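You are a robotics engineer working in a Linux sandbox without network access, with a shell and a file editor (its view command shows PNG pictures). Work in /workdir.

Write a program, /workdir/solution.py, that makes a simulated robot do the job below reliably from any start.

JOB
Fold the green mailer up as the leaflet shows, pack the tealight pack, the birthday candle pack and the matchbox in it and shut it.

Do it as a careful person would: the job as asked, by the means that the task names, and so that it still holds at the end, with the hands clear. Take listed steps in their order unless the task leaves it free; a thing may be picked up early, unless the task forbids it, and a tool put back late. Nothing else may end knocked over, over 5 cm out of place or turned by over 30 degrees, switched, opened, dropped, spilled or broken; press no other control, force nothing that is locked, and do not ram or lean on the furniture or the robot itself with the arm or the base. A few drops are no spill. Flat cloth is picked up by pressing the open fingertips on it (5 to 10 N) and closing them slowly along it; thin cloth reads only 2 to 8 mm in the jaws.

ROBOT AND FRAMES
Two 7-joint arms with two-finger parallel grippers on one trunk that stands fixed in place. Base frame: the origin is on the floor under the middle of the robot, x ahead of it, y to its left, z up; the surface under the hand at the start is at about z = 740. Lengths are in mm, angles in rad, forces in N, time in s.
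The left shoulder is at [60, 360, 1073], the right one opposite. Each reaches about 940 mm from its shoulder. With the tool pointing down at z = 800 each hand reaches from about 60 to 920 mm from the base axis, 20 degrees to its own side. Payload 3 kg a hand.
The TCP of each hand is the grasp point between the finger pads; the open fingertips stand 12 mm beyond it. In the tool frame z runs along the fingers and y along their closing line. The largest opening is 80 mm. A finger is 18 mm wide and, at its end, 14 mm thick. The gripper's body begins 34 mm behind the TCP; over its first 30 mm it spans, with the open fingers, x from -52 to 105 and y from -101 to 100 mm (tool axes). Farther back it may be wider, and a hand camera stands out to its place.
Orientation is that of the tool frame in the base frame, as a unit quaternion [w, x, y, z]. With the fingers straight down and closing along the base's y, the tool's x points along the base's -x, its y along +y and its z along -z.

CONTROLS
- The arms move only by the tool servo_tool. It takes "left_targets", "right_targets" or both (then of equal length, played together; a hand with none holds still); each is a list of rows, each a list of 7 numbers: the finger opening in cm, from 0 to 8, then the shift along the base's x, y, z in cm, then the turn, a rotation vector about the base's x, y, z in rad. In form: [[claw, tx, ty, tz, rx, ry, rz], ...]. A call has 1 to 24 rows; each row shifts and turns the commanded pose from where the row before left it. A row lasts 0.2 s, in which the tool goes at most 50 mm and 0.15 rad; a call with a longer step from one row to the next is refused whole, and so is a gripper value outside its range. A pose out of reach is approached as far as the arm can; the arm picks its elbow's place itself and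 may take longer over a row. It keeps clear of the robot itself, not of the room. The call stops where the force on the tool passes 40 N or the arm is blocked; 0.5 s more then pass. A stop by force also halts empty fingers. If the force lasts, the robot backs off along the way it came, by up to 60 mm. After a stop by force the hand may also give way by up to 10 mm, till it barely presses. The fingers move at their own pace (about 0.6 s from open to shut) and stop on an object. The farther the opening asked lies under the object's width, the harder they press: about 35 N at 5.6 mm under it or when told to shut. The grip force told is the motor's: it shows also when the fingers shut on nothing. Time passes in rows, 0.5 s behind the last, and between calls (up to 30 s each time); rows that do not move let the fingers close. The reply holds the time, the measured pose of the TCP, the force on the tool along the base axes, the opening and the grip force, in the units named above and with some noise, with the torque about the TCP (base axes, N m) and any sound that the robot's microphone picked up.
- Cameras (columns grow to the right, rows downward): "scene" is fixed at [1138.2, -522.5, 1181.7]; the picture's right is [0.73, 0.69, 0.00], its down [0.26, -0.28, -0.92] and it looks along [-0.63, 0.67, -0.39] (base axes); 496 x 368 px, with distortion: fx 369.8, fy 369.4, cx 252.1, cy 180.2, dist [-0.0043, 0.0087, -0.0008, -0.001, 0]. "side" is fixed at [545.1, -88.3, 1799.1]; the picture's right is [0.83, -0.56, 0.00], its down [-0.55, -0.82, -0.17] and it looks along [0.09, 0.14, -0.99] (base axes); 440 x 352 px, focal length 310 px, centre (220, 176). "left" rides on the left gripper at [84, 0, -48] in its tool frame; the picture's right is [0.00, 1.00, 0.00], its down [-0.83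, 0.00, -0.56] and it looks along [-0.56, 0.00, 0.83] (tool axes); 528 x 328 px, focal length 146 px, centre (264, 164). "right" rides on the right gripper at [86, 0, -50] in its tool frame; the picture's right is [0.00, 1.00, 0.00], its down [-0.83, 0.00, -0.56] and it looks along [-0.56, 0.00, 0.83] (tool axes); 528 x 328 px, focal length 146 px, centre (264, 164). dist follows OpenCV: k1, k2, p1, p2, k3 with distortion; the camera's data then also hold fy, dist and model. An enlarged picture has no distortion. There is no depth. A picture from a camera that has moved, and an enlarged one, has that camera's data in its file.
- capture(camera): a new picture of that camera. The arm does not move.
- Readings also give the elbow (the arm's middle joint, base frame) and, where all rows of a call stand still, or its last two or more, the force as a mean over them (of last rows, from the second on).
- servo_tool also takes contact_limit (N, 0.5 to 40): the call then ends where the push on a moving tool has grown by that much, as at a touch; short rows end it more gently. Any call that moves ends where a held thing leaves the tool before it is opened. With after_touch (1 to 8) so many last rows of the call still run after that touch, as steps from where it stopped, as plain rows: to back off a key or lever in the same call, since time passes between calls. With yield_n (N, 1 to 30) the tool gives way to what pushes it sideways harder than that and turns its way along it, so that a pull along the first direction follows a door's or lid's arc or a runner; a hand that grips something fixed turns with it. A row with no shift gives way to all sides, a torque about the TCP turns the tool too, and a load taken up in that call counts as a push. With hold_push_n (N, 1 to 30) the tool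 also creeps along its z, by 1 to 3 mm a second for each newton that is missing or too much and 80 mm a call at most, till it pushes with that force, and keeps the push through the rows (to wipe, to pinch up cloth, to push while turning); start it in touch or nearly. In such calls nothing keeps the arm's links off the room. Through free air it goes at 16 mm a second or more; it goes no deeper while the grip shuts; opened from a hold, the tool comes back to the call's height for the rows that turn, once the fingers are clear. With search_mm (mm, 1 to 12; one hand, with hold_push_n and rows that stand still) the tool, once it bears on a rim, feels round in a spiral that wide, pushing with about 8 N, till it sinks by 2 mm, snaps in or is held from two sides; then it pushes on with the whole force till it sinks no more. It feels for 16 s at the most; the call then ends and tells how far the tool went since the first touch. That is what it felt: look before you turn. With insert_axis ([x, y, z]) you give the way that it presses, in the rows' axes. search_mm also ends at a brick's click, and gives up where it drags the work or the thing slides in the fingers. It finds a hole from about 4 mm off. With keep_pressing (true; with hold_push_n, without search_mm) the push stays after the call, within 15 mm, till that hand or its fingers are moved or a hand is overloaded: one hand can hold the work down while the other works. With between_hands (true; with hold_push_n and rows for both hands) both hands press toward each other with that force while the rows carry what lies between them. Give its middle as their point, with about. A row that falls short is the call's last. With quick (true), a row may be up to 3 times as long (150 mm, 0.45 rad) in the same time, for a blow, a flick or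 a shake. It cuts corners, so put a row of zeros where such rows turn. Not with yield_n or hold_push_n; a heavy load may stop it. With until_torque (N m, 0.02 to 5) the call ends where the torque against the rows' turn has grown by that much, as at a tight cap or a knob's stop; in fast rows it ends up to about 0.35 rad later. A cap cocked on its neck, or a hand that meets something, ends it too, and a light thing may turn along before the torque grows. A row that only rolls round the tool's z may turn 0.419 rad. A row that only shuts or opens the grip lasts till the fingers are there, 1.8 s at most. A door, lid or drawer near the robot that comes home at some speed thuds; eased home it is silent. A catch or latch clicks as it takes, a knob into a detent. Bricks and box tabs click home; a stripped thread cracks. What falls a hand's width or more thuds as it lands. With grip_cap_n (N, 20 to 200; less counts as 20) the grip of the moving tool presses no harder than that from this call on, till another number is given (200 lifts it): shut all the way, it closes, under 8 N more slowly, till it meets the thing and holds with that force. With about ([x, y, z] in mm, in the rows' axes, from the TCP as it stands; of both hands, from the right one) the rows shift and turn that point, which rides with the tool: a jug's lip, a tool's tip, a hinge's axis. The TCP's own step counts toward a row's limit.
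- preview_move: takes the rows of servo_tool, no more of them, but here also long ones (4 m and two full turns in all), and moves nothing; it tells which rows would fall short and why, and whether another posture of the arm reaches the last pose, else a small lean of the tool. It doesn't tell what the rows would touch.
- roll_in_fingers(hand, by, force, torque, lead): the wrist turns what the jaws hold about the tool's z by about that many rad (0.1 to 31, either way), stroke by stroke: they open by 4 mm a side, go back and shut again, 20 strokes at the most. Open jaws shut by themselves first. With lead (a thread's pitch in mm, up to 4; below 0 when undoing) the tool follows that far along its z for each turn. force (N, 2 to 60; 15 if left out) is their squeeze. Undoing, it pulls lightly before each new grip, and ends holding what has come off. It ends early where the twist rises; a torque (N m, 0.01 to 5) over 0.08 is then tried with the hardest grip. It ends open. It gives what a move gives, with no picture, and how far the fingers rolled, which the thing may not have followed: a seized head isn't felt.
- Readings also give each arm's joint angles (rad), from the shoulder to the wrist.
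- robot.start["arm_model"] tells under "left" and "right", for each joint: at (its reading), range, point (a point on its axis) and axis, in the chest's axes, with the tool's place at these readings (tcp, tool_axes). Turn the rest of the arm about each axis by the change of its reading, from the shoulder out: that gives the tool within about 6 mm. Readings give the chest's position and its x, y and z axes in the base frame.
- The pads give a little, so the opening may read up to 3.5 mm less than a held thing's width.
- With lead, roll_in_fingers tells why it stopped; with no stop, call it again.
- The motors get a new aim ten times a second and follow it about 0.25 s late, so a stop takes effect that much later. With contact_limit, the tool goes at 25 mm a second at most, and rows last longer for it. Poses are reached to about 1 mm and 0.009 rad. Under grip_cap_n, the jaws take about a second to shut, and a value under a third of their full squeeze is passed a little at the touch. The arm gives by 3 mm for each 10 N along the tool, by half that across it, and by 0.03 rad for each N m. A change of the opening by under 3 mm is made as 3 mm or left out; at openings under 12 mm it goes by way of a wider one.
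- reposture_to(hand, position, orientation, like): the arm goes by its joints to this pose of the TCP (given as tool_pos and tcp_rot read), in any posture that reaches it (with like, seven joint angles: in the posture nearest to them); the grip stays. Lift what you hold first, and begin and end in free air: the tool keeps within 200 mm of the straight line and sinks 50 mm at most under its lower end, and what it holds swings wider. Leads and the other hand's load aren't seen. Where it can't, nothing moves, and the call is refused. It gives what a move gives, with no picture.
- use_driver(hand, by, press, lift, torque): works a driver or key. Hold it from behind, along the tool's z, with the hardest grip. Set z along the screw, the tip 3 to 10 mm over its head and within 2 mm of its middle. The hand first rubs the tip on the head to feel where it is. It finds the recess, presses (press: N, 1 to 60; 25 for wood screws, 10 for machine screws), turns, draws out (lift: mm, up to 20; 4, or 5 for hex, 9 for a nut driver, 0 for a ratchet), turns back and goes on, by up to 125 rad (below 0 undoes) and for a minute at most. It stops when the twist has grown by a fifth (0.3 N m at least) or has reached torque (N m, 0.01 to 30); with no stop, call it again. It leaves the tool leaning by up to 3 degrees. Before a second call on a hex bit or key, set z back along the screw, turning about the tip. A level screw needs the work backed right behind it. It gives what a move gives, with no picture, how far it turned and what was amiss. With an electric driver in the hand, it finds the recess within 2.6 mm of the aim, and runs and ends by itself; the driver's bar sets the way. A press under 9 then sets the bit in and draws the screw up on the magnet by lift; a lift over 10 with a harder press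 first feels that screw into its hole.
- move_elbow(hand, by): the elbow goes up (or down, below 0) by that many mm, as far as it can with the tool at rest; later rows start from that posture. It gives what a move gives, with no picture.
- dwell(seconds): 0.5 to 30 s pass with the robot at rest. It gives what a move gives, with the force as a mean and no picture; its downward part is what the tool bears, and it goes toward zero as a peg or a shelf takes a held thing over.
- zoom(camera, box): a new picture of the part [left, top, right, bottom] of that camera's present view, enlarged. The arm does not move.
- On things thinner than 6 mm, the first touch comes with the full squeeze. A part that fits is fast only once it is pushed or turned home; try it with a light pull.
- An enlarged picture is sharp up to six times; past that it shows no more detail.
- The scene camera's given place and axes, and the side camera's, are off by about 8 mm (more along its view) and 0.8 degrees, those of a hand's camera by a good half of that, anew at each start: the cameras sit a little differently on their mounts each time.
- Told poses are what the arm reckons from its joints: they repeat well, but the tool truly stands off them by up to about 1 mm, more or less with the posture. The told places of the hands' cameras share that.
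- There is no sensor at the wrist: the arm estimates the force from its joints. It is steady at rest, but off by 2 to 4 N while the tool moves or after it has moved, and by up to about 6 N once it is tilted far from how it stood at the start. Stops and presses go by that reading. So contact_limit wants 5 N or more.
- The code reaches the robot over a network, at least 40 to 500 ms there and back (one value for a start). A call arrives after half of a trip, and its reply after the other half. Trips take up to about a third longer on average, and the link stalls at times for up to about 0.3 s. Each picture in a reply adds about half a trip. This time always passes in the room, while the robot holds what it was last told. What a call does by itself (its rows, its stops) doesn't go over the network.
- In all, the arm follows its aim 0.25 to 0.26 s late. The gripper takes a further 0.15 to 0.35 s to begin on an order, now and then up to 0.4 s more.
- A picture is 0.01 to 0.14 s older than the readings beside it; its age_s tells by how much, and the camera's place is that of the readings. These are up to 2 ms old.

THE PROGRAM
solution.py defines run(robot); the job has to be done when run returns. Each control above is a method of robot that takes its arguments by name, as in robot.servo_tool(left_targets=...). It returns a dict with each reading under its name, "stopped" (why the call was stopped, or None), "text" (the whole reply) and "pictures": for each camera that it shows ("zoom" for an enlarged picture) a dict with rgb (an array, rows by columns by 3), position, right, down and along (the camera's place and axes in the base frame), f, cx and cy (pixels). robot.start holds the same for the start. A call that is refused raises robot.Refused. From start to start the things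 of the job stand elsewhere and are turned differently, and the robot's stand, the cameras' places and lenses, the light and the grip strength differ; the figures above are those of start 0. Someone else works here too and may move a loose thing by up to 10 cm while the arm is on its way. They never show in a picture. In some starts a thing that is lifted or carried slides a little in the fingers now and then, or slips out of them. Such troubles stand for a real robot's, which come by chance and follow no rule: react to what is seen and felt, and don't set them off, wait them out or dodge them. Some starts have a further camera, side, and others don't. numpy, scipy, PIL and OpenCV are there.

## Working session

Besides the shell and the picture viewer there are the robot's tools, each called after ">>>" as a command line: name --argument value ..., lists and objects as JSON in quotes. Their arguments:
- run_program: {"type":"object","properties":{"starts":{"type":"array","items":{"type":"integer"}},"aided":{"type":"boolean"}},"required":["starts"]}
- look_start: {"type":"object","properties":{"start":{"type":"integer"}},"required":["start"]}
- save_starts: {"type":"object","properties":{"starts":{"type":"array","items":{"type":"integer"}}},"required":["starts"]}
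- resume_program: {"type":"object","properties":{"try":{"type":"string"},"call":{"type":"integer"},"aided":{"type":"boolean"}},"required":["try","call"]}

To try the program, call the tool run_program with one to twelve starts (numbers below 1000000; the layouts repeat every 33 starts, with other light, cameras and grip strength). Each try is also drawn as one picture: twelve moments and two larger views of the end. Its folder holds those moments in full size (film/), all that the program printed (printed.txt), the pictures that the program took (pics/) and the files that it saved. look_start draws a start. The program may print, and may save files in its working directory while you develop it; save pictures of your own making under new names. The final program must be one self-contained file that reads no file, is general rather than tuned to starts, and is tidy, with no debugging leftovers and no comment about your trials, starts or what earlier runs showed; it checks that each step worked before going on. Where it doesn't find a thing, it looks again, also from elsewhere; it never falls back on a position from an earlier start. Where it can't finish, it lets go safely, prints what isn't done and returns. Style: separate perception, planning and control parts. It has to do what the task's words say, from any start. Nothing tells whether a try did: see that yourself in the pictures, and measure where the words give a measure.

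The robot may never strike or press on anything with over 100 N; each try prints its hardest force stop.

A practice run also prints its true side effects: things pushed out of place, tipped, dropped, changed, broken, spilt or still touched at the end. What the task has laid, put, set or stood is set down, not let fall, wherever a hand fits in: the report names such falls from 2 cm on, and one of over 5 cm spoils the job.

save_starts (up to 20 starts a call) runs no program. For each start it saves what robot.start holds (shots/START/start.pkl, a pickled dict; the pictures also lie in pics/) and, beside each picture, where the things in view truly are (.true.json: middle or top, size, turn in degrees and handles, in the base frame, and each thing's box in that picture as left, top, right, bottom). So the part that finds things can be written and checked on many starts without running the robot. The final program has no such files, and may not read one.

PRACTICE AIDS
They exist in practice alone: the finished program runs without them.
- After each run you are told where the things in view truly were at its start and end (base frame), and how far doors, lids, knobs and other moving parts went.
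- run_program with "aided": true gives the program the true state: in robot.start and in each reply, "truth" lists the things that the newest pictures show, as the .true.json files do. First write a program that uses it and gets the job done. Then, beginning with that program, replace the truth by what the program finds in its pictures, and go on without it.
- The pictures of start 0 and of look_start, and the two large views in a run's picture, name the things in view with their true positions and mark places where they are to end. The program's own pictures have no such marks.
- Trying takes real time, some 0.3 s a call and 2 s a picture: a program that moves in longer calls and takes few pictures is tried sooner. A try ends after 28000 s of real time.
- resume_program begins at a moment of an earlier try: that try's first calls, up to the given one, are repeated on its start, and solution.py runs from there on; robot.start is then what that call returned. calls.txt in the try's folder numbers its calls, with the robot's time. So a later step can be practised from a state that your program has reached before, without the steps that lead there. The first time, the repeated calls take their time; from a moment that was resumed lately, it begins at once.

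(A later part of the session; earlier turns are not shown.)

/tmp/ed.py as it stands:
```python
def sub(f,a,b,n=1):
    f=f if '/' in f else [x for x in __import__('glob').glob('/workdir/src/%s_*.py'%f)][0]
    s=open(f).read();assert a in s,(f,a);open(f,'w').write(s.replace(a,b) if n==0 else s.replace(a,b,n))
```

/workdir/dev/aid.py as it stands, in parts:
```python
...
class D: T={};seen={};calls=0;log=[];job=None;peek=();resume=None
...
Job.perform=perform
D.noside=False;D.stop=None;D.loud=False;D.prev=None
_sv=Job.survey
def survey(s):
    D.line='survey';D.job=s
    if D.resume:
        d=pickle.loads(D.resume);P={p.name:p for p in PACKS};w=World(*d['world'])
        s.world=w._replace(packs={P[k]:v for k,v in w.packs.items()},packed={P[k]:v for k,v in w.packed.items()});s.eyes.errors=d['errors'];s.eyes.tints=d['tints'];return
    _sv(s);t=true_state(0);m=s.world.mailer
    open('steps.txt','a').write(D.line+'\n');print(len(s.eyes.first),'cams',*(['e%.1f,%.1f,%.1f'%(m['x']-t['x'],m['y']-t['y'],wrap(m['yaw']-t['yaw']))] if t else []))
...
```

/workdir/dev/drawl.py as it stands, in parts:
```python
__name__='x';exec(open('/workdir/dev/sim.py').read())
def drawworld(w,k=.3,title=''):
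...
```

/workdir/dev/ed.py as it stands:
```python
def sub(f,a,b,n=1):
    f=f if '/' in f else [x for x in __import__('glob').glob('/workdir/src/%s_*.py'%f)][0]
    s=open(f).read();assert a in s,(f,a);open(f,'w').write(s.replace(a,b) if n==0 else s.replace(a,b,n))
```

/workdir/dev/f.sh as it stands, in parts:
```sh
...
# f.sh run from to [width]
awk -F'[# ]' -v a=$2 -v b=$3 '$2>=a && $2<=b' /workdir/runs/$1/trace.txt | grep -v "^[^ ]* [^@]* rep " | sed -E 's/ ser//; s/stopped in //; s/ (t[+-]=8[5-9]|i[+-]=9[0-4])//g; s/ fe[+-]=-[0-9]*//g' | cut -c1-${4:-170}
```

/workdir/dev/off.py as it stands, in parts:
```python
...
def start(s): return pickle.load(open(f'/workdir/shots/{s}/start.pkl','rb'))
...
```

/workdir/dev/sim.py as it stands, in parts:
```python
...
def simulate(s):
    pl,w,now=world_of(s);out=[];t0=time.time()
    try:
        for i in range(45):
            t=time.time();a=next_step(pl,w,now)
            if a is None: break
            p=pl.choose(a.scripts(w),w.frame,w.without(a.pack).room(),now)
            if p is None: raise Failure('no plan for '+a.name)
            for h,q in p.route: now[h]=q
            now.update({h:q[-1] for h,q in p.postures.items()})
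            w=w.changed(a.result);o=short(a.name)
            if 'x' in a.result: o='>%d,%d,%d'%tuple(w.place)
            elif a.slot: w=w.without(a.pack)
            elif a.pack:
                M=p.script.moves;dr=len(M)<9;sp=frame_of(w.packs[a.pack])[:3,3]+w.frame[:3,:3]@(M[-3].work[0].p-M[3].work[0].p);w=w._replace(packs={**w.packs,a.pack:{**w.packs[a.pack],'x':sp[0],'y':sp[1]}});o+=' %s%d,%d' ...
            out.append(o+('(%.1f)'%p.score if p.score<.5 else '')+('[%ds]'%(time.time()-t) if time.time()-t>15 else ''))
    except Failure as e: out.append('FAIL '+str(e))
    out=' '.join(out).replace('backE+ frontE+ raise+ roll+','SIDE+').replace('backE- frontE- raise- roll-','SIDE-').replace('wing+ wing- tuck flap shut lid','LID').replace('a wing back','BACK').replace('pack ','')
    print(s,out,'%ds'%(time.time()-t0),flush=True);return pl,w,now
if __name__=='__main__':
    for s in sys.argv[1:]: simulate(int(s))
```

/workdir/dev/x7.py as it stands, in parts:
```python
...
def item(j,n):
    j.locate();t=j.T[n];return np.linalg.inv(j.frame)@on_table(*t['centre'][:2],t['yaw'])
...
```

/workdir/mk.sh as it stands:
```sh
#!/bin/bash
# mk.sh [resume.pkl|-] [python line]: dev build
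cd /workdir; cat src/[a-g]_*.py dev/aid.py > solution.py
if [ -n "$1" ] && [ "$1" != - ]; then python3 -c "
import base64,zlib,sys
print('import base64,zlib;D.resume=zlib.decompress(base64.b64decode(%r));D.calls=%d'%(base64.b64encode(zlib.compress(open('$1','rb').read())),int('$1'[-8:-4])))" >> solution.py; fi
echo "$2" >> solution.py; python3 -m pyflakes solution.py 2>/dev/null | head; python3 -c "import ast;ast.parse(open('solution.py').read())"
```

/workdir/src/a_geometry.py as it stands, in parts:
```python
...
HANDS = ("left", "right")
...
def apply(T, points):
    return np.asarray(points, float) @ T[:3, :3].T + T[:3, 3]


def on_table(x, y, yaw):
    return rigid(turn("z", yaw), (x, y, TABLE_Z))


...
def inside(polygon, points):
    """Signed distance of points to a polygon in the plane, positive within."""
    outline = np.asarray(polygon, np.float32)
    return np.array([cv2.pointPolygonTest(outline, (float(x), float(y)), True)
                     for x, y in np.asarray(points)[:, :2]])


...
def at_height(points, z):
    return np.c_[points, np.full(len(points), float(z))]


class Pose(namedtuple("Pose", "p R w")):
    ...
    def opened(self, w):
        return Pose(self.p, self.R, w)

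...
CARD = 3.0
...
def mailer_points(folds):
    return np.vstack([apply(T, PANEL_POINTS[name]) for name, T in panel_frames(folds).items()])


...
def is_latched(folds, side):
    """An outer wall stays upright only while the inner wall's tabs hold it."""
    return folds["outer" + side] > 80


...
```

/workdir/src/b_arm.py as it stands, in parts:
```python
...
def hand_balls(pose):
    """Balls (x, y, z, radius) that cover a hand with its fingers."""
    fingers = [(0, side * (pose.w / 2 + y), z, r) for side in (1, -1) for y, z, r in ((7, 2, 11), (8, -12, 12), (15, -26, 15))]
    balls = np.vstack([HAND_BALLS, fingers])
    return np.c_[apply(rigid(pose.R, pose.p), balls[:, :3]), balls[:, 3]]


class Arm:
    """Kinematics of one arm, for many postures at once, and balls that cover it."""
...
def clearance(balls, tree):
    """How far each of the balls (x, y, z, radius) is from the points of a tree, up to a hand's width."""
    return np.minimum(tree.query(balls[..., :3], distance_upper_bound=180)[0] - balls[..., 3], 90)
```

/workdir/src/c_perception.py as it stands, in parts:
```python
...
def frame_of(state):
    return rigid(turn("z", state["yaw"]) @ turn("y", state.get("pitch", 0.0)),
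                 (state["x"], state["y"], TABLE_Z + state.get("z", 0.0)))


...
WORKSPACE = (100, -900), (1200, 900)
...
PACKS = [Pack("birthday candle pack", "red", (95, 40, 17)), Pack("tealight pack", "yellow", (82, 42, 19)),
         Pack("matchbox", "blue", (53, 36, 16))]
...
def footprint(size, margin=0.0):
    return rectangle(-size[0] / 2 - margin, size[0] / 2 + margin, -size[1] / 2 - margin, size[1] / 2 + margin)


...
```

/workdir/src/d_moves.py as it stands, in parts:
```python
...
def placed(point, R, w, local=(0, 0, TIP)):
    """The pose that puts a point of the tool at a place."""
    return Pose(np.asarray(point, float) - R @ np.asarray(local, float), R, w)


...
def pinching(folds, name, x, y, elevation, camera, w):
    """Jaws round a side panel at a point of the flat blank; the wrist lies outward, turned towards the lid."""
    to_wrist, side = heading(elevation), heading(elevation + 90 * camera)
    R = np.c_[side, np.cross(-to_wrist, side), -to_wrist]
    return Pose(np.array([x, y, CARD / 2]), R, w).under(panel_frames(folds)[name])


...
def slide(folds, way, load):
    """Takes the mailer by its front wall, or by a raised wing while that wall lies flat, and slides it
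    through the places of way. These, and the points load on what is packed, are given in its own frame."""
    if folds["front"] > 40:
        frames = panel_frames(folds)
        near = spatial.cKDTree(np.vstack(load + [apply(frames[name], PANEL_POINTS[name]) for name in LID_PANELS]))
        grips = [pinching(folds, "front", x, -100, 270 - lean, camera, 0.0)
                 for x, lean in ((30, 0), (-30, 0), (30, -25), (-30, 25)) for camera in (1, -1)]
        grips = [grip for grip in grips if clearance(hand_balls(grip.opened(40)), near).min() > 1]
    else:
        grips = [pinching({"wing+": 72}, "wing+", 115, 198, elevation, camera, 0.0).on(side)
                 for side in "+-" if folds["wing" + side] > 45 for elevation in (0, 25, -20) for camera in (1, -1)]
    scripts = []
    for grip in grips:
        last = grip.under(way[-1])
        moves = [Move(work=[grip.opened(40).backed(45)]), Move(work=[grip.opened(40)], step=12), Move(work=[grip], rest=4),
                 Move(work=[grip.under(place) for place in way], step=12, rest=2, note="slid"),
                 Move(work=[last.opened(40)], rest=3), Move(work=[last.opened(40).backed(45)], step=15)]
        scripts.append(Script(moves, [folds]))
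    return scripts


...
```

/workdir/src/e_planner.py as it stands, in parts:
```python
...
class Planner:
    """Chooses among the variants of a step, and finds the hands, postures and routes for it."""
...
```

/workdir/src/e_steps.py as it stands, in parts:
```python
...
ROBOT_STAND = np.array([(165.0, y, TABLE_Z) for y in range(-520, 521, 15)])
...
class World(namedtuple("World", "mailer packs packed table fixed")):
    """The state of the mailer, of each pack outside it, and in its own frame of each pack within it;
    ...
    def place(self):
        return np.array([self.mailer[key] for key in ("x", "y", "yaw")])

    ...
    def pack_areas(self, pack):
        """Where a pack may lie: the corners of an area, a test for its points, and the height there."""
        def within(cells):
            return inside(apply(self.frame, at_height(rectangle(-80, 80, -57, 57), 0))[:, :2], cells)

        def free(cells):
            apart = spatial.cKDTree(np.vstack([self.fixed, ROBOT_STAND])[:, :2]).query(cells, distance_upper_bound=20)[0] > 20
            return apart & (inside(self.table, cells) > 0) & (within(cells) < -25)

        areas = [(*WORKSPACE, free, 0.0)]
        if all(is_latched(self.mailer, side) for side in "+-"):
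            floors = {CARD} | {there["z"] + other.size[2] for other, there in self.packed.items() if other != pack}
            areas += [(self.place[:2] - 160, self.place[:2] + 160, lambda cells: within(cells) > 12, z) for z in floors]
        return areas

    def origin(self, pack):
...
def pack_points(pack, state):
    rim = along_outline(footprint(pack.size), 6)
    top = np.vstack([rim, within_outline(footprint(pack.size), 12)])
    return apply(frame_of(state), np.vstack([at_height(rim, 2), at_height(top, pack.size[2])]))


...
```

>>> run_program --starts '[1008,1009,1000]' --aided true

```text
start 1008: the program ran to its end; ended at 875 s after 580 calls; force stops 0; side effects: none; picture: runs/107_start1008/film.png
truly, at the start (base frame, mm): green mailer middle [499.0, 202.0, 741.0], turned -39.0 degrees; tealight pack middle [554.0, -24.0, 749.0], turned -74.0 degrees; green mailer inside top [501.0, 205.0, 743.0], turned -39.0 degrees; birthday candle pack middle [787.0, 79.0, 748.0], turned 155.0 degrees; matchbox middle [714.0, -40.0, 748.0], turned 54.0 degrees; green mailer right front ear middle [527.0, 61.0, 741.0], turned to -0.0 degrees (shut 90.0, open 0.0); green mailer left lid wing middle [536.0, 406.0, 741.0], turned to 0.0 degrees (shut 90.0, open 0.0); green mailer lid middle [614.0, 342.0, 741.0], turned to -0.0 degrees (shut 90.0, open 0.0); green mailer tuck flap middle [669.0, 408.0, 741.0], turned to -0.0 degrees (shut 90.0, open 0.0); green mailer left back ear middle [470.0, 342.0, 741.0], turned to 0.0 degrees (shut 90.0, open 0.0); green mailer back wall middle [557.0, 272.0, 741.0], turned to -0.0 degrees (shut 90.0, open 0.0); green mailer front wall middle [441.0, 131.0, 741.0], turned to 0.0 degrees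 (shut 90.0, open 0.0); green mailer right wall top middle [620.0, 102.0, 741.0], turned to 0.0 degrees (shut 90.0, open 0.0); green mailer right outer wall middle [592.0, 125.0, 741.0], turned to -0.0 degrees (shut 90.0, open 0.0); green mailer right inner wall middle [647.0, 80.0, 741.0], turned to 0.0 degrees (shut 90.0, open 0.0); green mailer right lid wing middle [692.0, 278.0, 741.0], turned to 0.0 degrees (shut 90.0, open 0.0)
truly, at the end (base frame, mm): green mailer middle [510.0, 212.0, 741.0], turned -51.0 degrees; tealight pack middle [525.0, 195.0, 752.0], turned -141.0 degrees; green mailer inside top [513.0, 214.0, 743.0], turned -51.0 degrees; birthday candle pack middle [497.0, 231.0, 751.0], turned -141.0 degrees; matchbox middle [523.0, 191.0, 770.0], turned -141.0 degrees; green mailer tuck flap middle [576.0, 265.0, 948.0], turned to -1.3 degrees (shut 90.0, open 0.0); green mailer lid middle [564.0, 255.0, 863.0], turned to -8.7 degrees (shut 90.0, open 0.0); green mailer left lid wing middle [497.0, 302.0, 868.0], turned to 85.5 degrees (shut 90.0, open 0.0); green mailer right lid wing middle [628.0, 176.0, 864.0], turned to 0.1 degrees (shut 90.0, open 0.0); green mailer right wall top middle [563.0, 145.0, 807.0], turned to 88.7 degrees (shut 90.0, open 0.0); green mailer left wall top middle [457.0, 279.0, 807.0], turned to 88.8 degrees (shut 90.0, open 0.0); green mailer front wall middle [464.0, 175.0, 774.0], turned to 89.7 degrees (shut 90.0, open 0.0); green mailer right inner wall middle [561.0, 148.0, 775.0], turned to 90.7 degrees (shut 90.0, open 0.0); green mailer right outer wall middle [565.0, 143.0, 774.0], turned to 89.6 degrees (shut 90.0, open 0.0); green mailer right front ear middle [538.0, 125.0, 773.0], turned to 89.5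 degrees (shut 90.0, open 0.0); green mailer back wall middle [557.0, 249.0, 774.0], turned to 89.2 degrees (shut 90.0, open 0.0)
truly, parts that move: green mailer right front ear turns from 90 (shut) to 0 (open) degrees: -0 at the start, -24 to 135 on the way, 89.5 at the end; green mailer left lid wing turns from 90 (shut) to 0 (open) degrees: 0 at the start, 0 to 146.5 on the way, 85.5 at the end; green mailer lid turns from 90 (shut) to 0 (open) degrees: -0 at the start, -20.7 to -0 on the way, -8.7 at the end; green mailer tuck flap turns from 90 (shut) to 0 (open) degrees: -0 at the start, -10.5 to 0.3 on the way, -1.3 at the end; green mailer left back ear turns from 90 (shut) to 0 (open) degrees: 0 at the start, -9.6 to 132.1 on the way, 89.5 at the end; green mailer back wall turns from 90 (shut) to 0 (open) degrees: -0 at the start, -0 to 103.8 on the way, 89.2 at the end; green mailer front wall turns from 90 (shut) to 0 (open) degrees: 0 at the start, 0 to 146.7 on the way, 89.7 at the end; green mailer right wall top turns from 90 (shut) to 0 (open) degrees: 0 at the start, -0.6 to 90.2 on the way, 88.7 at the end
3 cams e0.8,0.6,0.1
Stopped: found no way to fold the wing+. Still to do: fold the wing+, fold the wing-, fold the tuck flap, shut the lid.

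start 1009: the program ran to its end; ended at 1169 s after 685 calls; force stops 0; side effects: none; picture: runs/107_start1009/film.png
truly, at the start (base frame, mm): green mailer middle [502.0, 218.0, 741.0], turned -76.0 degrees; tealight pack middle [539.0, -213.0, 749.0], turned -58.0 degrees; green mailer inside top [506.0, 219.0, 743.0], turned -76.0 degrees; birthday candle pack middle [566.0, -83.0, 748.0], turned -119.0 degrees; matchbox middle [680.0, -2.0, 748.0], turned 144.0 degrees; green mailer back wall middle [591.0, 240.0, 741.0], turned to -0.0 degrees (shut 90.0, open 0.0); green mailer left back ear middle [562.0, 348.0, 741.0], turned to 0.0 degrees (shut 90.0, open 0.0); green mailer left outer wall middle [473.0, 335.0, 741.0], turned to -0.0 degrees (shut 90.0, open 0.0); green mailer lid middle [678.0, 262.0, 741.0], turned to -0.0 degrees (shut 90.0, open 0.0); green mailer left lid wing middle [654.0, 360.0, 741.0], turned to 0.0 degrees (shut 90.0, open 0.0); green mailer left wall top middle [464.0, 370.0, 741.0], turned to 0.0 degrees (shut 90.0, open 0.0); green mailer right back ear middle [617.0, 132.0, 741.0], turned to 0.0 degrees (shut 90.0, open 0.0); green mailer left inner wall middle [455.0, 404.0, 741.0], turned to 0.0 degrees (shut 90.0, open 0.0); yellow tea towel middle [782.0, -207.0, 761.0], its own corners [[877.0, -125.0, 741.0], [830.0, -213.0, 741.0], [834.0, -297.0, 741.0], [609.0, -150.0, 741.0]], 24% lying open; green mailer front wall middle [414.0, 195.0, 741.0], turned to 0.0 degrees (shut 90.0, open 0.0); green mailer right lid wing middle [703.0, 164.0, 741.0], turned to 0.0 degrees (shut 90.0, open 0.0)
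truly, at the end (base frame, mm): green mailer middle [557.0, 60.0, 741.0], turned -84.0 degrees; tealight pack middle [561.0, 35.0, 752.0], turned -174.0 degrees; green mailer inside top [561.0, 61.0, 743.0], turned -84.0 degrees; birthday candle pack middle [557.0, 81.0, 751.0], turned 6.0 degrees; matchbox middle [555.0, 36.0, 770.0], turned 6.0 degrees; green mailer lid middle [557.0, 60.0, 804.0], turned to 91.2 degrees (shut 90.0, open 0.0); green mailer left wall top middle [548.0, 145.0, 807.0], turned to 88.2 degrees (shut 90.0, open 0.0); green mailer right wall top middle [565.0, -24.0, 807.0], turned to 87.9 degrees (shut 90.0, open 0.0); green mailer tuck flap middle [501.0, 54.0, 773.0], turned to 88.4 degrees (shut 90.0, open 0.0); green mailer front wall middle [498.0, 54.0, 774.0], turned to 89.5 degrees (shut 90.0, open 0.0); green mailer left lid wing middle [549.0, 137.0, 780.0], turned to 89.1 degrees (shut 90.0, open 0.0); green mailer right lid wing middle [566.0, -16.0, 780.0], turned to 90.5 degrees (shut 90.0, open 0.0); green mailer back wall middle [615.0, 66.0, 774.0], turned to 90.9 degrees (shut 90.0, open 0.0); green mailer left inner wall middle [548.0, 141.0, 775.0], turned to 91.1 degrees (shut 90.0, open 0.0); green mailer right inner wall middle [565.0, -21.0, 775.0], turned to 91.5 degrees (shut 90.0, open 0.0); green mailer left front ear middle [515.0, 141.0, 773.0], turned to 89.5 degrees (shut 90.0, open 0.0)
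truly, parts that move: green mailer back wall turns from 90 (shut) to 0 (open) degrees: -0 at the start, -0 to 105 on the way, 90.9 at the end; green mailer left back ear turns from 90 (shut) to 0 (open) degrees: 0 at the start, -10.6 to 131.5 on the way, 89.5 at the end; green mailer left outer wall turns from 90 (shut) to 0 (open) degrees: -0 at the start, -0 to 90.4 on the way, 89.6 at the end; green mailer lid turns from 90 (shut) to 0 (open) degrees: -0 at the start, -38.3 to 91.5 on the way, 91.2 at the end; green mailer left lid wing turns from 90 (shut) to 0 (open) degrees: 0 at the start, 0 to 152.5 on the way, 89.1 at the end; green mailer left wall top turns from 90 (shut) to 0 (open) degrees: 0 at the start, -1 to 91.9 on the way, 88.2 at the end; green mailer right back ear turns from 90 (shut) to 0 (open) degrees: 0 at the start, -1.2 to 134.6 on the way, 89.5 at the end; green mailer left inner wall turns from 90 (shut) to 0 (open) degrees: 0 at the start, 0 to 130.2 on the way, 91.1 at the end
3 cams e-0.7,-0.9,0.1
Trying to pack the birthday candle pack: a move was stopped: stopped in row 3 (left hand): the held thing left the tool; the commanded pose is now the measured one.
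#438 pack candle l1.1 a[0. 2.] c[-0. -0.] ok0.66 e-2,-2,0 IN -21,3,3,90 true [-21.2   4.2  11. ]
The mailer is folded, packed and shut.

start 1000: the program ran to its end; ended at 1053 s after 677 calls; force stops 0; side effects: none; picture: runs/107_start1000/film.png
truly, at the start (base frame, mm): green mailer middle [497.0, 140.0, 741.0], turned 32.0 degrees; tealight pack middle [656.0, -65.0, 749.0], turned -103.0 degrees; green mailer inside top [495.0, 143.0, 743.0], turned 32.0 degrees; birthday candle pack middle [558.0, -93.0, 748.0], turned 57.0 degrees; matchbox middle [414.0, -149.0, 748.0], turned 63.0 degrees; green mailer right outer wall middle [599.0, 204.0, 741.0], turned to -0.0 degrees (shut 90.0, open 0.0); green mailer right wall top middle [629.0, 223.0, 741.0], turned to 0.0 degrees (shut 90.0, open 0.0); green mailer right back ear middle [543.0, 275.0, 741.0], turned to 0.0 degrees (shut 90.0, open 0.0); green mailer right inner wall middle [659.0, 242.0, 741.0], turned to 0.0 degrees (shut 90.0, open 0.0); green mailer right front ear middle [639.0, 123.0, 741.0], turned to -0.0 degrees (shut 90.0, open 0.0); green mailer back wall middle [448.0, 217.0, 741.0], turned to -0.0 degrees (shut 90.0, open 0.0); green mailer right lid wing middle [485.0, 348.0, 741.0], turned to 0.0 degrees (shut 90.0, open 0.0); green mailer front wall middle [545.0, 63.0, 741.0], turned to 0.0 degrees (shut 90.0, open 0.0); yellow tea towel middle [732.0, -257.0, 761.0], its own corners [[827.0, -175.0, 741.0], [780.0, -263.0, 741.0], [784.0, -347.0, 741.0], [559.0, -200.0, 741.0]], 24% lying open; green mailer lid middle [400.0, 293.0, 741.0], turned to -0.0 degrees (shut 90.0, open 0.0); green mailer left back ear middle [354.0, 157.0, 741.0],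 turned to 0.0 degrees (shut 90.0, open 0.0)
truly, at the end (base frame, mm): green mailer middle [509.0, 174.0, 741.0], turned -97.0 degrees; tealight pack middle [508.0, 148.0, 752.0], turned 174.0 degrees; green mailer inside top [513.0, 174.0, 743.0], turned -97.0 degrees; birthday candle pack middle [515.0, 196.0, 751.0], turned -6.0 degrees; matchbox middle [504.0, 149.0, 770.0], turned 172.0 degrees; green mailer lid middle [509.0, 174.0, 804.0], turned to 91.3 degrees (shut 90.0, open 0.0); green mailer right wall top middle [498.0, 90.0, 807.0], turned to 88.5 degrees (shut 90.0, open 0.0); green mailer left wall top middle [520.0, 259.0, 807.0], turned to 88.7 degrees (shut 90.0, open 0.0); green mailer front wall middle [450.0, 182.0, 774.0], turned to 89.4 degrees (shut 90.0, open 0.0); green mailer tuck flap middle [453.0, 181.0, 773.0], turned to 88.3 degrees (shut 90.0, open 0.0); green mailer right lid wing middle [500.0, 97.0, 780.0], turned to 89.0 degrees (shut 90.0, open 0.0); green mailer left lid wing middle [519.0, 250.0, 780.0], turned to 90.6 degrees (shut 90.0, open 0.0); green mailer back wall middle [567.0, 167.0, 774.0], turned to 91.0 degrees (shut 90.0, open 0.0); green mailer right inner wall middle [499.0, 94.0, 775.0], turned to 91.0 degrees (shut 90.0, open 0.0); green mailer left inner wall middle [519.0, 255.0, 775.0], turned to 90.7 degrees (shut 90.0, open 0.0); green mailer right front ear middle [466.0, 94.0, 773.0], turned to 89.5 degrees (shut 90.0, open 0.0)
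truly, parts that move: green mailer right outer wall turns from 90 (shut) to 0 (open) degrees: -0 at the start, -0 to 90.4 on the way, 89.6 at the end; green mailer right wall top turns from 90 (shut) to 0 (open) degrees: 0 at the start, -0.1 to 91.2 on the way, 88.5 at the end; green mailer right back ear turns from 90 (shut) to 0 (open) degrees: 0 at the start, -1 to 132 on the way, 89.5 at the end; green mailer right inner wall turns from 90 (shut) to 0 (open) degrees: 0 at the start, 0 to 129.8 on the way, 91 at the end; green mailer right front ear turns from 90 (shut) to 0 (open) degrees: -0 at the start, -26.2 to 134.8 on the way, 89.5 at the end; green mailer back wall turns from 90 (shut) to 0 (open) degrees: -0 at the start, -0 to 105.6 on the way, 91 at the end; green mailer right lid wing turns from 90 (shut) to 0 (open) degrees: 0 at the start, 0 to 148.8 on the way, 89 at the end; green mailer front wall turns from 90 (shut) to 0 (open) degrees: 0 at the start, 0 to 147.5 on the way, 89.4 at the end
3 cams e-0.2,-0.4,0.0
The mailer is folded, packed and shut.
```

```bash
cd /workdir && tail -5 runs/107_start1008/steps.txt | cut -c1-130; ls runs/107_start1008/w_* | tail -1; grep -B3 -A3 "left the" runs/107_start1009/trace.txt | grep "pack candle" | cut -c1-200 | sed -E 's/ (t[+-]=8[5-9]|i[+-]=9[0-4])//g'; cat > /tmp/t.py <<'EOF'
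exec(open('/workdir/dev/off.py').read())
def load(run,n,s):
    d=pickle.load(open(f'/workdir/runs/{run}/w_{n:04d}.pkl','rb'));P={p.name:p for p in PACKS};w=World(*d['world'])
    w=w._replace(packs={P[k]:v for k,v in w.packs.items()},packed={P[k]:v for k,v in w.packed.items()})
    st=start(s);return Planner({h:Arm(st,h) for h in HANDS}),w,d['now']
EOF
cp /tmp/t.py dev/ld.py; ls runs/107_start1008/rm_* | tail -1; tail -2 runs/107_start1008/trace.txt | cut -c1-200
```

```text
#407 roll- l1.0 ok0.72 e1,2,-0 fe-=90 be-=90 o-=90 t-=90 i-=90
#451 pack tealight r1.0 a[-0.  0.] c[0. 0.] ok0.60 e1,1,-1 IN 24,2,3,92 true [22.9  0.2 12. ]
#489 >pack candle r1.1 ok0.73 e1,2,0 at 509,211,-49
#507 pack candle l1.1 a[-1. -1.] c[-2. -1.] ok0.67 e0,0,-0 IN -21,-5,22,91 true [-22.7   1.3  11. ]
#547 pack matchbox l1.0 a[0. 0.] c[-2. -1.] ok0.61 e1,1,-0 IN 24,-2,22,90 true [24.6 -3.7 30. ]
runs/107_start1008/w_0547.pkl
#421 pack candle ser lid=-13 @-1.1,-0.4,-0.3,z0 l(375,60,35.0)w54.5 f(1,1,0)
#422 pack candle ser lid=-13 @-1.1,-0.4,-0.3,z0 l(376,59,18.6)w54.5 f(1,-1,1)
#423 pack candle ser lid=-13 @-1.1,-0.4,-0.3,z0 l(375,59,18.6)w38.9 f(1,-1,1)
#424 pack candle ser lifted lid=-13 @-1.1,-0.4,-0.3,z0 l(375,60,52.9)w33.4 f(0,-0,-1) stopped in row 3 (left hand): the held thing left the tool; 
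#425 pack candle ser lifted lid=-13 @-1.1,-0.4,-0.3,z0 l(375,59,54.9)w41.2 f(1,-0,-1)
#426 pack candle ser lifted lid=-13 @-1.1,-0.4,-0.3,z0 l(374,59,109.5)w41.2 f(1,1,-1)
#427 pack candle ser lifted lid=-13 @-1.0,-0.5,-0.3,z0
runs/107_start1008/rm_0574.pkl
#570 pack matchbox ser lid=-9 w-=86 @0.2,-0.5,0.0,z0 l(25,-13,98.3)w41.5 f(-0,-1,-2)
#571 pack matchbox ser lid=-9 w-=86 @0.2,-0.5,0.0,z0
```

```bash
cd /workdir && python - <<'EOF'
exec(open('/workdir/dev/ed.py').read())
sub('d','''        grips = [pinching(folds, "front", x, -100, 270 - lean, camera, 0.0)
                 for x, lean in ((30, 0), (-30, 0), (30, -25), (-30, 25)) for camera in (1, -1)]
        grips = [grip for grip in grips if clearance(hand_balls(grip.opened(40)), near).min() > 1]
''','''        deep, shallow = ([grip for x, lean in ((30, 0), (-30, 0), (30, -25), (-30, 25)) for camera in (1, -1)
                          for grip in [pinching(folds, "front", x, y, 270 - lean, camera, 0.0)]
                          if clearance(hand_balls(grip.opened(40)), near).min() > 1] for y in (-100, -116))
        grips = deep or shallow
''')
sub('src/e_steps.py','''        areas = [(*WORKSPACE, free, 0.0)]
        if all(is_latched(self.mailer, side) for side in "+-"):
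            floors = {CARD} | {there["z"] + other.size[2] for other, there in self.packed.items() if other != pack}
            areas += [(self.place[:2] - 160, self.place[:2] + 160, lambda cells: within(cells) > 12, z) for z in floors]
        return areas
''','''        def upon(other, there):
            top = apply(self.frame @ on_table(there["x"], there["y"], there["yaw"]), at_height(footprint(other.size), 0))
            return lambda cells: (within(cells) > 12) & (inside(top[:, :2], cells) > -8), there["z"] + other.size[2]

        areas = [(*WORKSPACE, free, 0.0)]
        if all(is_latched(self.mailer, side) for side in "+-"):
            floors = [(lambda cells: within(cells) > 12, CARD)] + [upon(*item) for item in self.packed.items() if item[0] != pack]
            areas += [(self.place[:2] - 160, self.place[:2] + 160, *floor) for floor in floors]
        return areas
''')
EOF
sed -n '/^def find_pack/,/^def find_table/p' src/c_perception.py | head -120
```

```text
def find_pack(pack, views, low, high, allowed, floor=0.0, yaws=ALL_YAWS):
    """The rough place of a pack that lies flat at the height floor, and a score up to 1.
    allowed tells for points of the plane whether it may lie there."""
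    top = TopView(low, high, 4)
    face, band = pattern([footprint(pack.size)], 4, 24)
    layers = [(top.votes(views, pack.colour, floor + pack.size[2]), *evenly(face, 0.55)),
              (top.votes(views, pack.colour, floor + pack.size[2] / 2), *evenly(band, -0.45))]
    score, place = top.search(layers, yaws, allowed(top.grid.reshape(-1, 2)).reshape(top.grid.shape[:2]))
    return score, {**place, "z": floor}


def past_mailer(views, mailer, height):
    """The views without those parts of the mailer that may hide a thing of this height."""
    points = apply(frame_of(mailer), mailer_points(mailer))
    points = points[points[:, 2] > TABLE_Z + height + 8]
    return [view.behind(np.c_[points, np.full(len(points), 12.0)]) for view in views]


def fit_pack(pack, views, state, free=None):
    return fit(pack_shape(pack.colour, pack.size), state, free or {"x": 8, "y": 8, "yaw": 10}, views, (8, 5, 3, 3))


def pack_scores(pack, views, state, reach):
    """How well a pack shows where it is thought to lie, and how well at best within reach of there."""
    def best(radius, yaws):
        return find_pack(pack, views, centre - radius - 70, centre + radius + 70,
                         lambda cells: np.linalg.norm(cells - centre, axis=1) < radius, yaws=yaws)[0]

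    centre = frame_of(state)[:2, 3]
    return best(7, around(state["yaw"], 6, 6)), best(reach, ALL_YAWS)


def has_moved(pack, views, state):
    there, elsewhere = pack_scores(pack, views, state, 120)
    return elsewhere > max(there + 0.1, SURE_PACK)


def recheck_pack(pack, views, state):
    """A pack's state on the table, refined from close by; None where it has left that place."""
    there, elsewhere = pack_scores(pack, views, state, 70)
    if there < 0.03 or elsewhere > max(there + 0.14, SURE_PACK):
        return None
    found = fit_pack(pack, views, state)
    return found.state if there > CLEAR_PACK and found.agreement > FAIR_FIT else state


def find_cloth(views, table, packs):
    """Points all over the yellow towel; packs are the outlines of the packs."""
    top = TopView(*WORKSPACE, 8)
    yellow = top.votes(views, "yellow", 8) > 0.1
    cells = top.grid.reshape(-1, 2)
    for outline in packs:
        yellow[yellow] = inside(outline, top.grid[yellow]) < -14
    labels, count = ndimage.label(ndimage.binary_closing(yellow, iterations=2))
    large = np.flatnonzero(np.bincount(labels.ravel()) > 60)[1:]
    cells = cells[np.isin(labels.ravel(), large)]
    cells = cells[inside(table, cells) > 20]
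    return np.vstack([at_height(cells, TABLE_Z + 5), at_height(cells[::2], TABLE_Z + 30)])
```

```bash
cd /workdir && cut -c1-60 runs/105_start15/steps.txt | grep "pack\|move" ; python - <<'EOF'
exec(open('/workdir/dev/off.py').read())
WS=pickle.load(open('/workdir/dev/worlds.pkl','rb'))
for s in range(20):
    m,packs,tab,fixed=WS[s];T=np.linalg.inv(frame_of(m))
    print(s,'%d,%d,%d'%(m['x'],m['y'],m['yaw']),*['(%d,%d)'%(p['x'],p['y']) for p in packs.values()],'tab',*np.min(tab,0).astype(int),*np.max(tab,0).astype(int),'leaf',*fixed[fixed[:,2]>800][:,:2].mean(0).astype(int))
EOF
```

```text
#495 pack candle r1.1 a[-1. -3.] c[3. 0.] ok0.67 e1,1,-0 IN 
#539 pack tealight r1.0 a[0. 0.] c[0. 0.] ok0.66 e1,1,-0 IN 
#580 pack matchbox r1.0 a[-0.  0.] c[2. 0.] ok0.69 e1,1,-0 I
0 518,186,-23 (774,-51) (647,-114) (760,27) tab 204 -712 1424 1088 leaf 860 439
1 487,160,-45 (710,-76) (768,-180) (873,-143) tab 247 -752 1392 1048 leaf 824 467
2 551,177,125 (767,-154) (676,-90) (852,100) tab 275 -728 1456 1072 leaf 1024 357
3 536,137,-42 (788,-153) (819,45) (642,-120) tab 203 -760 1440 1040 leaf 870 390
4 524,130,-62 (809,-125) (771,-16) (682,-143) tab 273 -776 1424 1024 leaf 940 370
5 492,-276,-43 (414,-515) (375,-638) (376,-435) tab 240 -1176 1392 60 leaf 835 -253
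6 420,-220,-75 (401,-577) (364,-437) (500,-509) tab 240 -1112 1320 52 leaf 865 -296
7 618,115,-6 (727,-175) (586,-100) (750,-105) tab 237 -792 1520 1008 leaf 882 346
8 536,137,-71 (743,-15) (744,-168) (812,34) tab 237 -760 1432 1040 leaf 902 416
9 520,238,-32 (851,-93) (802,17) (765,203) tab 238 -664 1424 1136 leaf 852 536
10 497,140,32 (558,-93) (656,-65) (414,-149) tab 344 -768 1392 452 leaf 965 46
11 517,126,-1 (744,-199) (832,47) (703,-82) tab 198 -776 1416 1024 leaf 844 437
12 474,53,-48 (821,-38) (685,-155) (796,-203) tab 204 -848 1368 952 leaf 857 284
13 520,237,-45 (702,-87) (569,-61) (794,93) tab 179 -664 1424 1136 leaf 880 440
14 517,133,-59 (759,-216) (667,-271) (674,-145) tab 168 -768 1416 1032 leaf 937 334
15 565,136,-64 (760,-289) (611,-189) (745,-158) tab 207 -760 1464 1040 leaf 884 377
16 477,100,-78 (629,-65) (806,-239) (747,-78) tab 169 -808 1376 992 leaf 852 346
17 580,237,-46 (703,-79) (824,77) (754,-9) tab 282 -664 1488 1136 leaf 944 513
18 499,202,-39 (787,79) (554,-24) (714,-40) tab 169 -688 1400 1112 leaf 857 474
19 502,218,-76 (566,-83) (539,-213) (680,-2) tab 380 -680 1400 514 leaf 1006 64
```

```bash
cd /workdir && python - <<'EOF'
s=open('/workdir/dev/aid.py').read()
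s=s.replace("s.eyes.tints=d['tints'];return","s.eyes.tints=d['tints'];s.world=D.fake(s.world);return").replace("D.noside=False;","D.fake=lambda w:w;D.noside=False;")
open('/workdir/dev/aid.py','w').write(s)
EOF
./mk.sh runs/105_start15/w_0050.pkl "D.loud=True;MOST_STEPS=3;D.fake=lambda w:w.placed(w.place+(-45,-70,14))"
```

```text
(no output)
```

>>> resume_program --try "runs/105_start15" --call 50 --aided true

```text
start 15: the program ran to its end; ended at 175 s after 90 calls; force stops 0; side effects: none; picture: runs/108_start15/film.png
truly, at the start (base frame, mm): green mailer middle [565.0, 136.0, 741.0], turned -64.0 degrees; tealight pack middle [611.0, -189.0, 749.0], turned 135.0 degrees; green mailer inside top [569.0, 138.0, 743.0], turned -64.0 degrees; birthday candle pack middle [760.0, -289.0, 748.0], turned -6.0 degrees; matchbox middle [745.0, -158.0, 748.0], turned -122.0 degrees; green mailer left back ear middle [597.0, 276.0, 741.0], turned to 0.0 degrees (shut 90.0, open 0.0); green mailer back wall middle [648.0, 177.0, 741.0], turned to 0.0 degrees (shut 90.0, open 0.0); green mailer left lid wing middle [684.0, 308.0, 742.0], turned to 0.0 degrees (shut 90.0, open 0.0); green mailer left outer wall middle [512.0, 245.0, 741.0], turned to -0.0 degrees (shut 90.0, open 0.0); green mailer lid middle [728.0, 217.0, 742.0], turned to 0.0 degrees (shut 90.0, open 0.0); green mailer left wall top middle [496.0, 277.0, 742.0], turned to -0.0 degrees (shut 90.0, open 0.0); green mailer left inner wall middle [480.0, 308.0, 742.0], turned to -0.0 degrees (shut 90.0, open 0.0); green mailer right back ear middle [696.0, 77.0, 741.0], turned to -0.0 degrees (shut 90.0, open 0.0); green mailer right lid wing middle [773.0, 126.0,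 741.0], turned to -0.0 degrees (shut 90.0, open 0.0); green mailer left front ear middle [435.0, 196.0, 742.0], turned to -0.0 degrees (shut 90.0, open 0.0); green mailer front wall middle [484.0, 96.0, 741.0], turned to 0.0 degrees (shut 90.0, open 0.0)
truly, at the end (base frame, mm): green mailer middle [509.0, 31.0, 742.0], turned -98.0 degrees; tealight pack middle [611.0, -189.0, 749.0], turned 135.0 degrees; green mailer inside top [513.0, 31.0, 743.0], turned -98.0 degrees; birthday candle pack middle [760.0, -289.0, 748.0], turned -6.0 degrees; matchbox middle [745.0, -158.0, 748.0], turned -122.0 degrees; green mailer front wall middle [449.0, 40.0, 774.0], turned to 87.3 degrees (shut 90.0, open 0.0); green mailer right front ear middle [428.0, -69.0, 772.0], turned to -11.8 degrees (shut 90.0, open 0.0); green mailer left front ear middle [460.0, 150.0, 772.0], turned to -11.8 degrees (shut 90.0, open 0.0); green mailer right outer wall middle [492.0, -89.0, 742.0], turned to 0.1 degrees (shut 90.0, open 0.0); green mailer right wall top middle [487.0, -124.0, 742.0], turned to 0.0 degrees (shut 90.0, open 0.0); green mailer back wall middle [600.0, 18.0, 742.0], turned to -0.0 degrees (shut 90.0, open 0.0); green mailer left outer wall middle [526.0, 151.0, 742.0], turned to 0.0 degrees (shut 90.0, open 0.0); green mailer right back ear middle [583.0, -92.0, 742.0], turned to 0.1 degrees (shut 90.0, open 0.0); green mailer right inner wall middle [482.0, -159.0, 742.0], turned to 0.0 degrees (shut 90.0, open 0.0); green mailer left wall top middle [531.0, 186.0, 742.0], turned to 0.0 degrees (shut 90.0, open 0.0); green mailer left back ear middle [614.0, 128.0, 742.0], turned to 0.1 degrees (shut 90.0, open 0.0)
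truly, parts that move: green mailer left back ear turns from 90 (shut) to 0 (open) degrees: 0 at the start, 0 to 0.1 on the way, 0.1 at the end; green mailer back wall turns from 90 (shut) to 0 (open) degrees: 0 at the start, 0 to 0.1 on the way, -0 at the end; green mailer left lid wing turns from 90 (shut) to 0 (open) degrees: 0 at the start, 0 to 0 on the way, 0 at the end; green mailer left outer wall turns from 90 (shut) to 0 (open) degrees: -0 at the start, -0 to 0.7 on the way, 0 at the end; green mailer lid turns from 90 (shut) to 0 (open) degrees: 0 at the start, 0 to 0 on the way, 0 at the end; green mailer left wall top turns from 90 (shut) to 0 (open) degrees: -0 at the start, -0 to -0 on the way, 0 at the end; green mailer left inner wall turns from 90 (shut) to 0 (open) degrees: -0 at the start, -0 to -0 on the way, 0 at the end; green mailer right back ear turns from 90 (shut) to 0 (open) degrees: -0 at the start, -0 to 0.1 on the way, 0.1 at the end
Trying to stand the front wall up: the mailer has moved.
#54 front r1.0 ok0.97W e1,-1,-0 i-=8/-0
#78 front r1.0 ok0.77 e1,-1,0 F=88 fe+=-2/-12 fe-=-2/-12
#116 >a wing r1.0 ok0.86 e1,1,-0 at 509,31,-98 fe+=-4/-12 fe-=-2/-12
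Stopped: the job takes too many steps. Still to do: stand the back wall up, turn the back_ear+ in, turn the front_ear+ in, raise the side+, roll the side+ in, turn the back_ear- in, turn the front_ear- in, raise the side-, roll the side- in, pack the birthday candle pack, pack the tealight pack, pack the matchbox, fold the wing+, fold the wing-, fold the tuck flap, shut the lid.
```

```bash
cd /workdir && ./mk.sh runs/105_start15/w_0539.pkl "D.loud=True;MOST_STEPS=5
D.fake=lambda w:w._replace(packs={p:{**s,'x':s['x']-40,'y':s['y']-80,'yaw':s['yaw']+25} if 'tea' in p.name else s for p,s in w.packs.items()})
_cl=Player.check_load
def cl(s):
    _cl(s)
    if 'tea' in s.step.name and not getattr(D,'dropped',0):
        D.dropped=1;c=s.control;a=c.aim[s.hand];c.follow({s.hand:[a.opened(a.w+55)]},rest=4);c.follow({s.hand:[a]},rest=4)
Player.check_load=cl"
```

```text
(no output)
```

>>> resume_program --try "runs/105_start15" --call 539 --aided true

```text
start 15: the program ran to its end; ended at 1016 s after 159 calls; force stops 0; side effects: order lights was dropped, not set down; tealight pack was let fall 7 cm into its place; picture: runs/109_start15/film.png
truly, at the start (base frame, mm): green mailer middle [565.0, 136.0, 741.0], turned -64.0 degrees; tealight pack middle [611.0, -189.0, 749.0], turned 135.0 degrees; green mailer inside top [569.0, 138.0, 743.0], turned -64.0 degrees; birthday candle pack middle [760.0, -289.0, 748.0], turned -6.0 degrees; matchbox middle [745.0, -158.0, 748.0], turned -122.0 degrees; green mailer left back ear middle [597.0, 276.0, 741.0], turned to 0.0 degrees (shut 90.0, open 0.0); green mailer back wall middle [648.0, 177.0, 741.0], turned to 0.0 degrees (shut 90.0, open 0.0); green mailer left lid wing middle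 [684.0, 308.0, 742.0], turned to 0.0 degrees (shut 90.0, open 0.0); green mailer left outer wall middle [512.0, 245.0, 741.0], turned to -0.0 degrees (shut 90.0, open 0.0); green mailer lid middle [728.0, 217.0, 742.0], turned to 0.0 degrees (shut 90.0, open 0.0); green mailer left wall top middle [496.0, 277.0, 742.0], turned to -0.0 degrees (shut 90.0, open 0.0); green mailer left inner wall middle [480.0, 308.0, 742.0], turned to -0.0 degrees (shut 90.0, open 0.0); green mailer right back ear middle [696.0, 77.0, 741.0], turned to -0.0 degrees (shut 90.0, open 0.0); green mailer right lid wing middle [773.0, 126.0, 741.0], turned to -0.0 degrees (shut 90.0, open 0.0); green mailer left front ear middle [435.0, 196.0, 742.0], turned to -0.0 degrees (shut 90.0, open 0.0); green mailer front wall middle [484.0, 96.0, 741.0], turned to 0.0 degrees (shut 90.0, open 0.0)
truly, at the end (base frame, mm): green mailer middle [558.0, 62.0, 741.0], turned -84.0 degrees; tealight pack middle [563.0, 37.0, 752.0], turned 6.0 degrees; green mailer inside top [561.0, 63.0, 743.0], turned -84.0 degrees; birthday candle pack middle [559.0, 88.0, 751.0], turned -175.0 degrees; matchbox middle [555.0, 39.0, 770.0], turned -175.0 degrees; green mailer tuck flap middle [635.0, 70.0, 934.0], turned to 68.0 degrees (shut 90.0, open 0.0); green mailer lid middle [637.0, 70.0, 860.0], turned to -19.7 degrees (shut 90.0, open 0.0); green mailer left lid wing middle [607.0, 146.0, 869.0], turned to 86.4 degrees (shut 90.0, open 0.0); green mailer right lid wing middle [622.0, -9.0, 869.0], turned to 89.2 degrees (shut 90.0, open 0.0); green mailer right wall top middle [566.0, -22.0, 807.0], turned to 88.5 degrees (shut 90.0, open 0.0); green mailer left wall top middle [549.0, 147.0, 807.0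], turned to 87.9 degrees (shut 90.0, open 0.0); green mailer back wall middle [617.0, 68.0, 774.0], turned to 89.4 degrees (shut 90.0, open 0.0); green mailer right outer wall middle [566.0, -26.0, 774.0], turned to 89.6 degrees (shut 90.0, open 0.0); green mailer right inner wall middle [565.0, -19.0, 775.0], turned to 90.9 degrees (shut 90.0, open 0.0); green mailer left back ear middle [582.0, 150.0, 773.0], turned to 89.5 degrees (shut 90.0, open 0.0); green mailer left inner wall middle [550.0, 143.0, 775.0], turned to 91.5 degrees (shut 90.0, open 0.0)
truly, parts that move: green mailer left back ear turns from 90 (shut) to 0 (open) degrees: 0 at the start, -9.3 to 133.3 on the way, 89.5 at the end; green mailer back wall turns from 90 (shut) to 0 (open) degrees: 0 at the start, 0 to 105 on the way, 89.4 at the end; green mailer left lid wing turns from 90 (shut) to 0 (open) degrees: 0 at the start, 0 to 143 on the way, 86.4 at the end; green mailer left outer wall turns from 90 (shut) to 0 (open) degrees: -0 at the start, -0 to 90.4 on the way, 89.6 at the end; green mailer lid turns from 90 (shut) to 0 (open) degrees: 0 at the start, -38.2 to 0.1 on the way, -19.7 at the end; green mailer left wall top turns from 90 (shut) to 0 (open) degrees: -0 at the start, -0.9 to 91.3 on the way, 87.9 at the end; green mailer left inner wall turns from 90 (shut) to 0 (open) degrees: -0 at the start, -0 to 129.9 on the way, 91.5 at the end; green mailer right back ear turns from 90 (shut) to 0 (open) degrees: -0 at the start, -1.3 to 133.7 on the way, 89.5 at the end
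Trying to pack the tealight pack: the tealight pack has moved.
#543 pack tealight r1.0 ok0.77 e1,-0,0 p-0,2,-1
Trying to pack the tealight pack: the jaws do not hold what they should.
#569 pack tealight r1.1 a[ 0. -2.] c[0. 0.] ok0.63 e1,1,-0 IN 25,4,3,90 true [25.7  2.3 12. ]
#611 pack matchbox r1.0 a[-0.  0.] c[1. 0.] ok0.68 e1,1,-0 IN 22,-4,22,89 true [23.1 -5.4 30. ]
#648 wing+ r1.0 ok0.77 e1,1,-0 w+=86/89
#672 tuck flap l1.0 ok0.62 e1,1,-0 tuck=67
Stopped: the job takes too many steps. Still to do: shut the lid.
```

```bash
cd /workdir && cat > dev/rnd.py <<'EOF'
import sys
args=sys.argv[1:];sys.argv=sys.argv[:1]
src=open('/workdir/dev/sim.py').read();exec(src[:src.index("if __name__")])
base_world=world_of
def world_of(seed):
    r=np.random.default_rng(seed);s=seed%20;pl,w,now=base_world(s);home=w
    while True:
        d=np.r_[r.uniform(-60,60,2),r.uniform(-180,180) if r.random()<.25 else r.uniform(-35,35)]
        v=home.placed(home.place+d);card=apply(v.frame,mailer_points(v.mailer))
        if spatial.cKDTree(np.vstack([v.fixed,ROBOT_STAND])).query(card)[0].min()<12 or inside(v.table,card).min()<0 or v.place[0]<400: continue
        C=np.array([[p['x'],p['y']] for p in home.packs.values()]).mean(0);packs={};pts=[card,v.fixed]
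        for p in PACKS:
            for _ in range(200):
                st={**home.packs[p],**dict(zip(('x','y'),C+r.uniform(-150,150,2))),'yaw':r.uniform(-180,180)};P=pack_points(p,st)
                if st['x']<880 and st['x']>350 and inside(v.table,P).min()>20 and spatial.cKDTree(np.vstack(pts)[:,:2]).query(P[:,:2])[0].min()>18: packs[p]=st;pts.append(P);break
        if len(packs)==3: return pl,v._replace(packs=packs),now
if __name__=='__main__':
    for s in args: simulate(int(s))
EOF
sed -i 's/elif a.slot: w=w.without(a.pack)/elif a.slot: w=w.without(a.pack)._replace(packed={**w.packed,a.pack:dict(zip("xyz",a.slot),yaw=90)})/' dev/sim.py
(OMP_NUM_THREADS=1 python dev/rnd.py $(seq 100 2 138) > /tmp/s0.txt 2>&1 &  OMP_NUM_THREADS=1 python dev/rnd.py $(seq 101 2 139) > /tmp/s1.txt 2>&1; wait); cat /tmp/s0.txt /tmp/s1.txt | grep -c "LID"; cat /tmp/s0.txt /tmp/s1.txt | grep "FAIL\|(0\|Error" | cut -c1-300
```

```text
40
126 front >435,-60,-98 BACK(0.4) SIDE- >560,-60,-98 SIDE+ candle >560,-60,-74 tealight matchbox LID 31s
105 front BACK >510,-150,-86 SIDE+ backE- frontE-(0.5) raise- roll- candle tealight matchbox LID 18s
133 front >435,210,-86 BACK backE+ frontE+(0.5) raise+ roll+ >585,120,-74 SIDE- tealight >560,180,-74 candle matchbox >560,60,-86 LID 25s
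```

```bash
cd /workdir && ./mk.sh - && cat mk.sh && tail -3 solution.py | cut -c1-100
```

```text
#!/bin/bash
# mk.sh [resume.pkl|-] [python line]: dev build
cd /workdir; cat src/[a-g]_*.py dev/aid.py > solution.py
if [ -n "$1" ] && [ "$1" != - ]; then python3 -c "
import base64,zlib,sys
print('import base64,zlib;D.resume=zlib.decompress(base64.b64decode(%r));D.calls=%d'%(base64.b64encode(zlib.compress(open('$1','rb').read())),int('$1'[-8:-4])))" >> solution.py; fi
echo "$2" >> solution.py; python3 -m pyflakes solution.py 2>/dev/null | head; python3 -c "import ast;ast.parse(open('solution.py').read())"
    except Exception:
        import traceback;print('CRASH',*[l.strip()[:130] for l in traceback.format_exc().split('\n')
```

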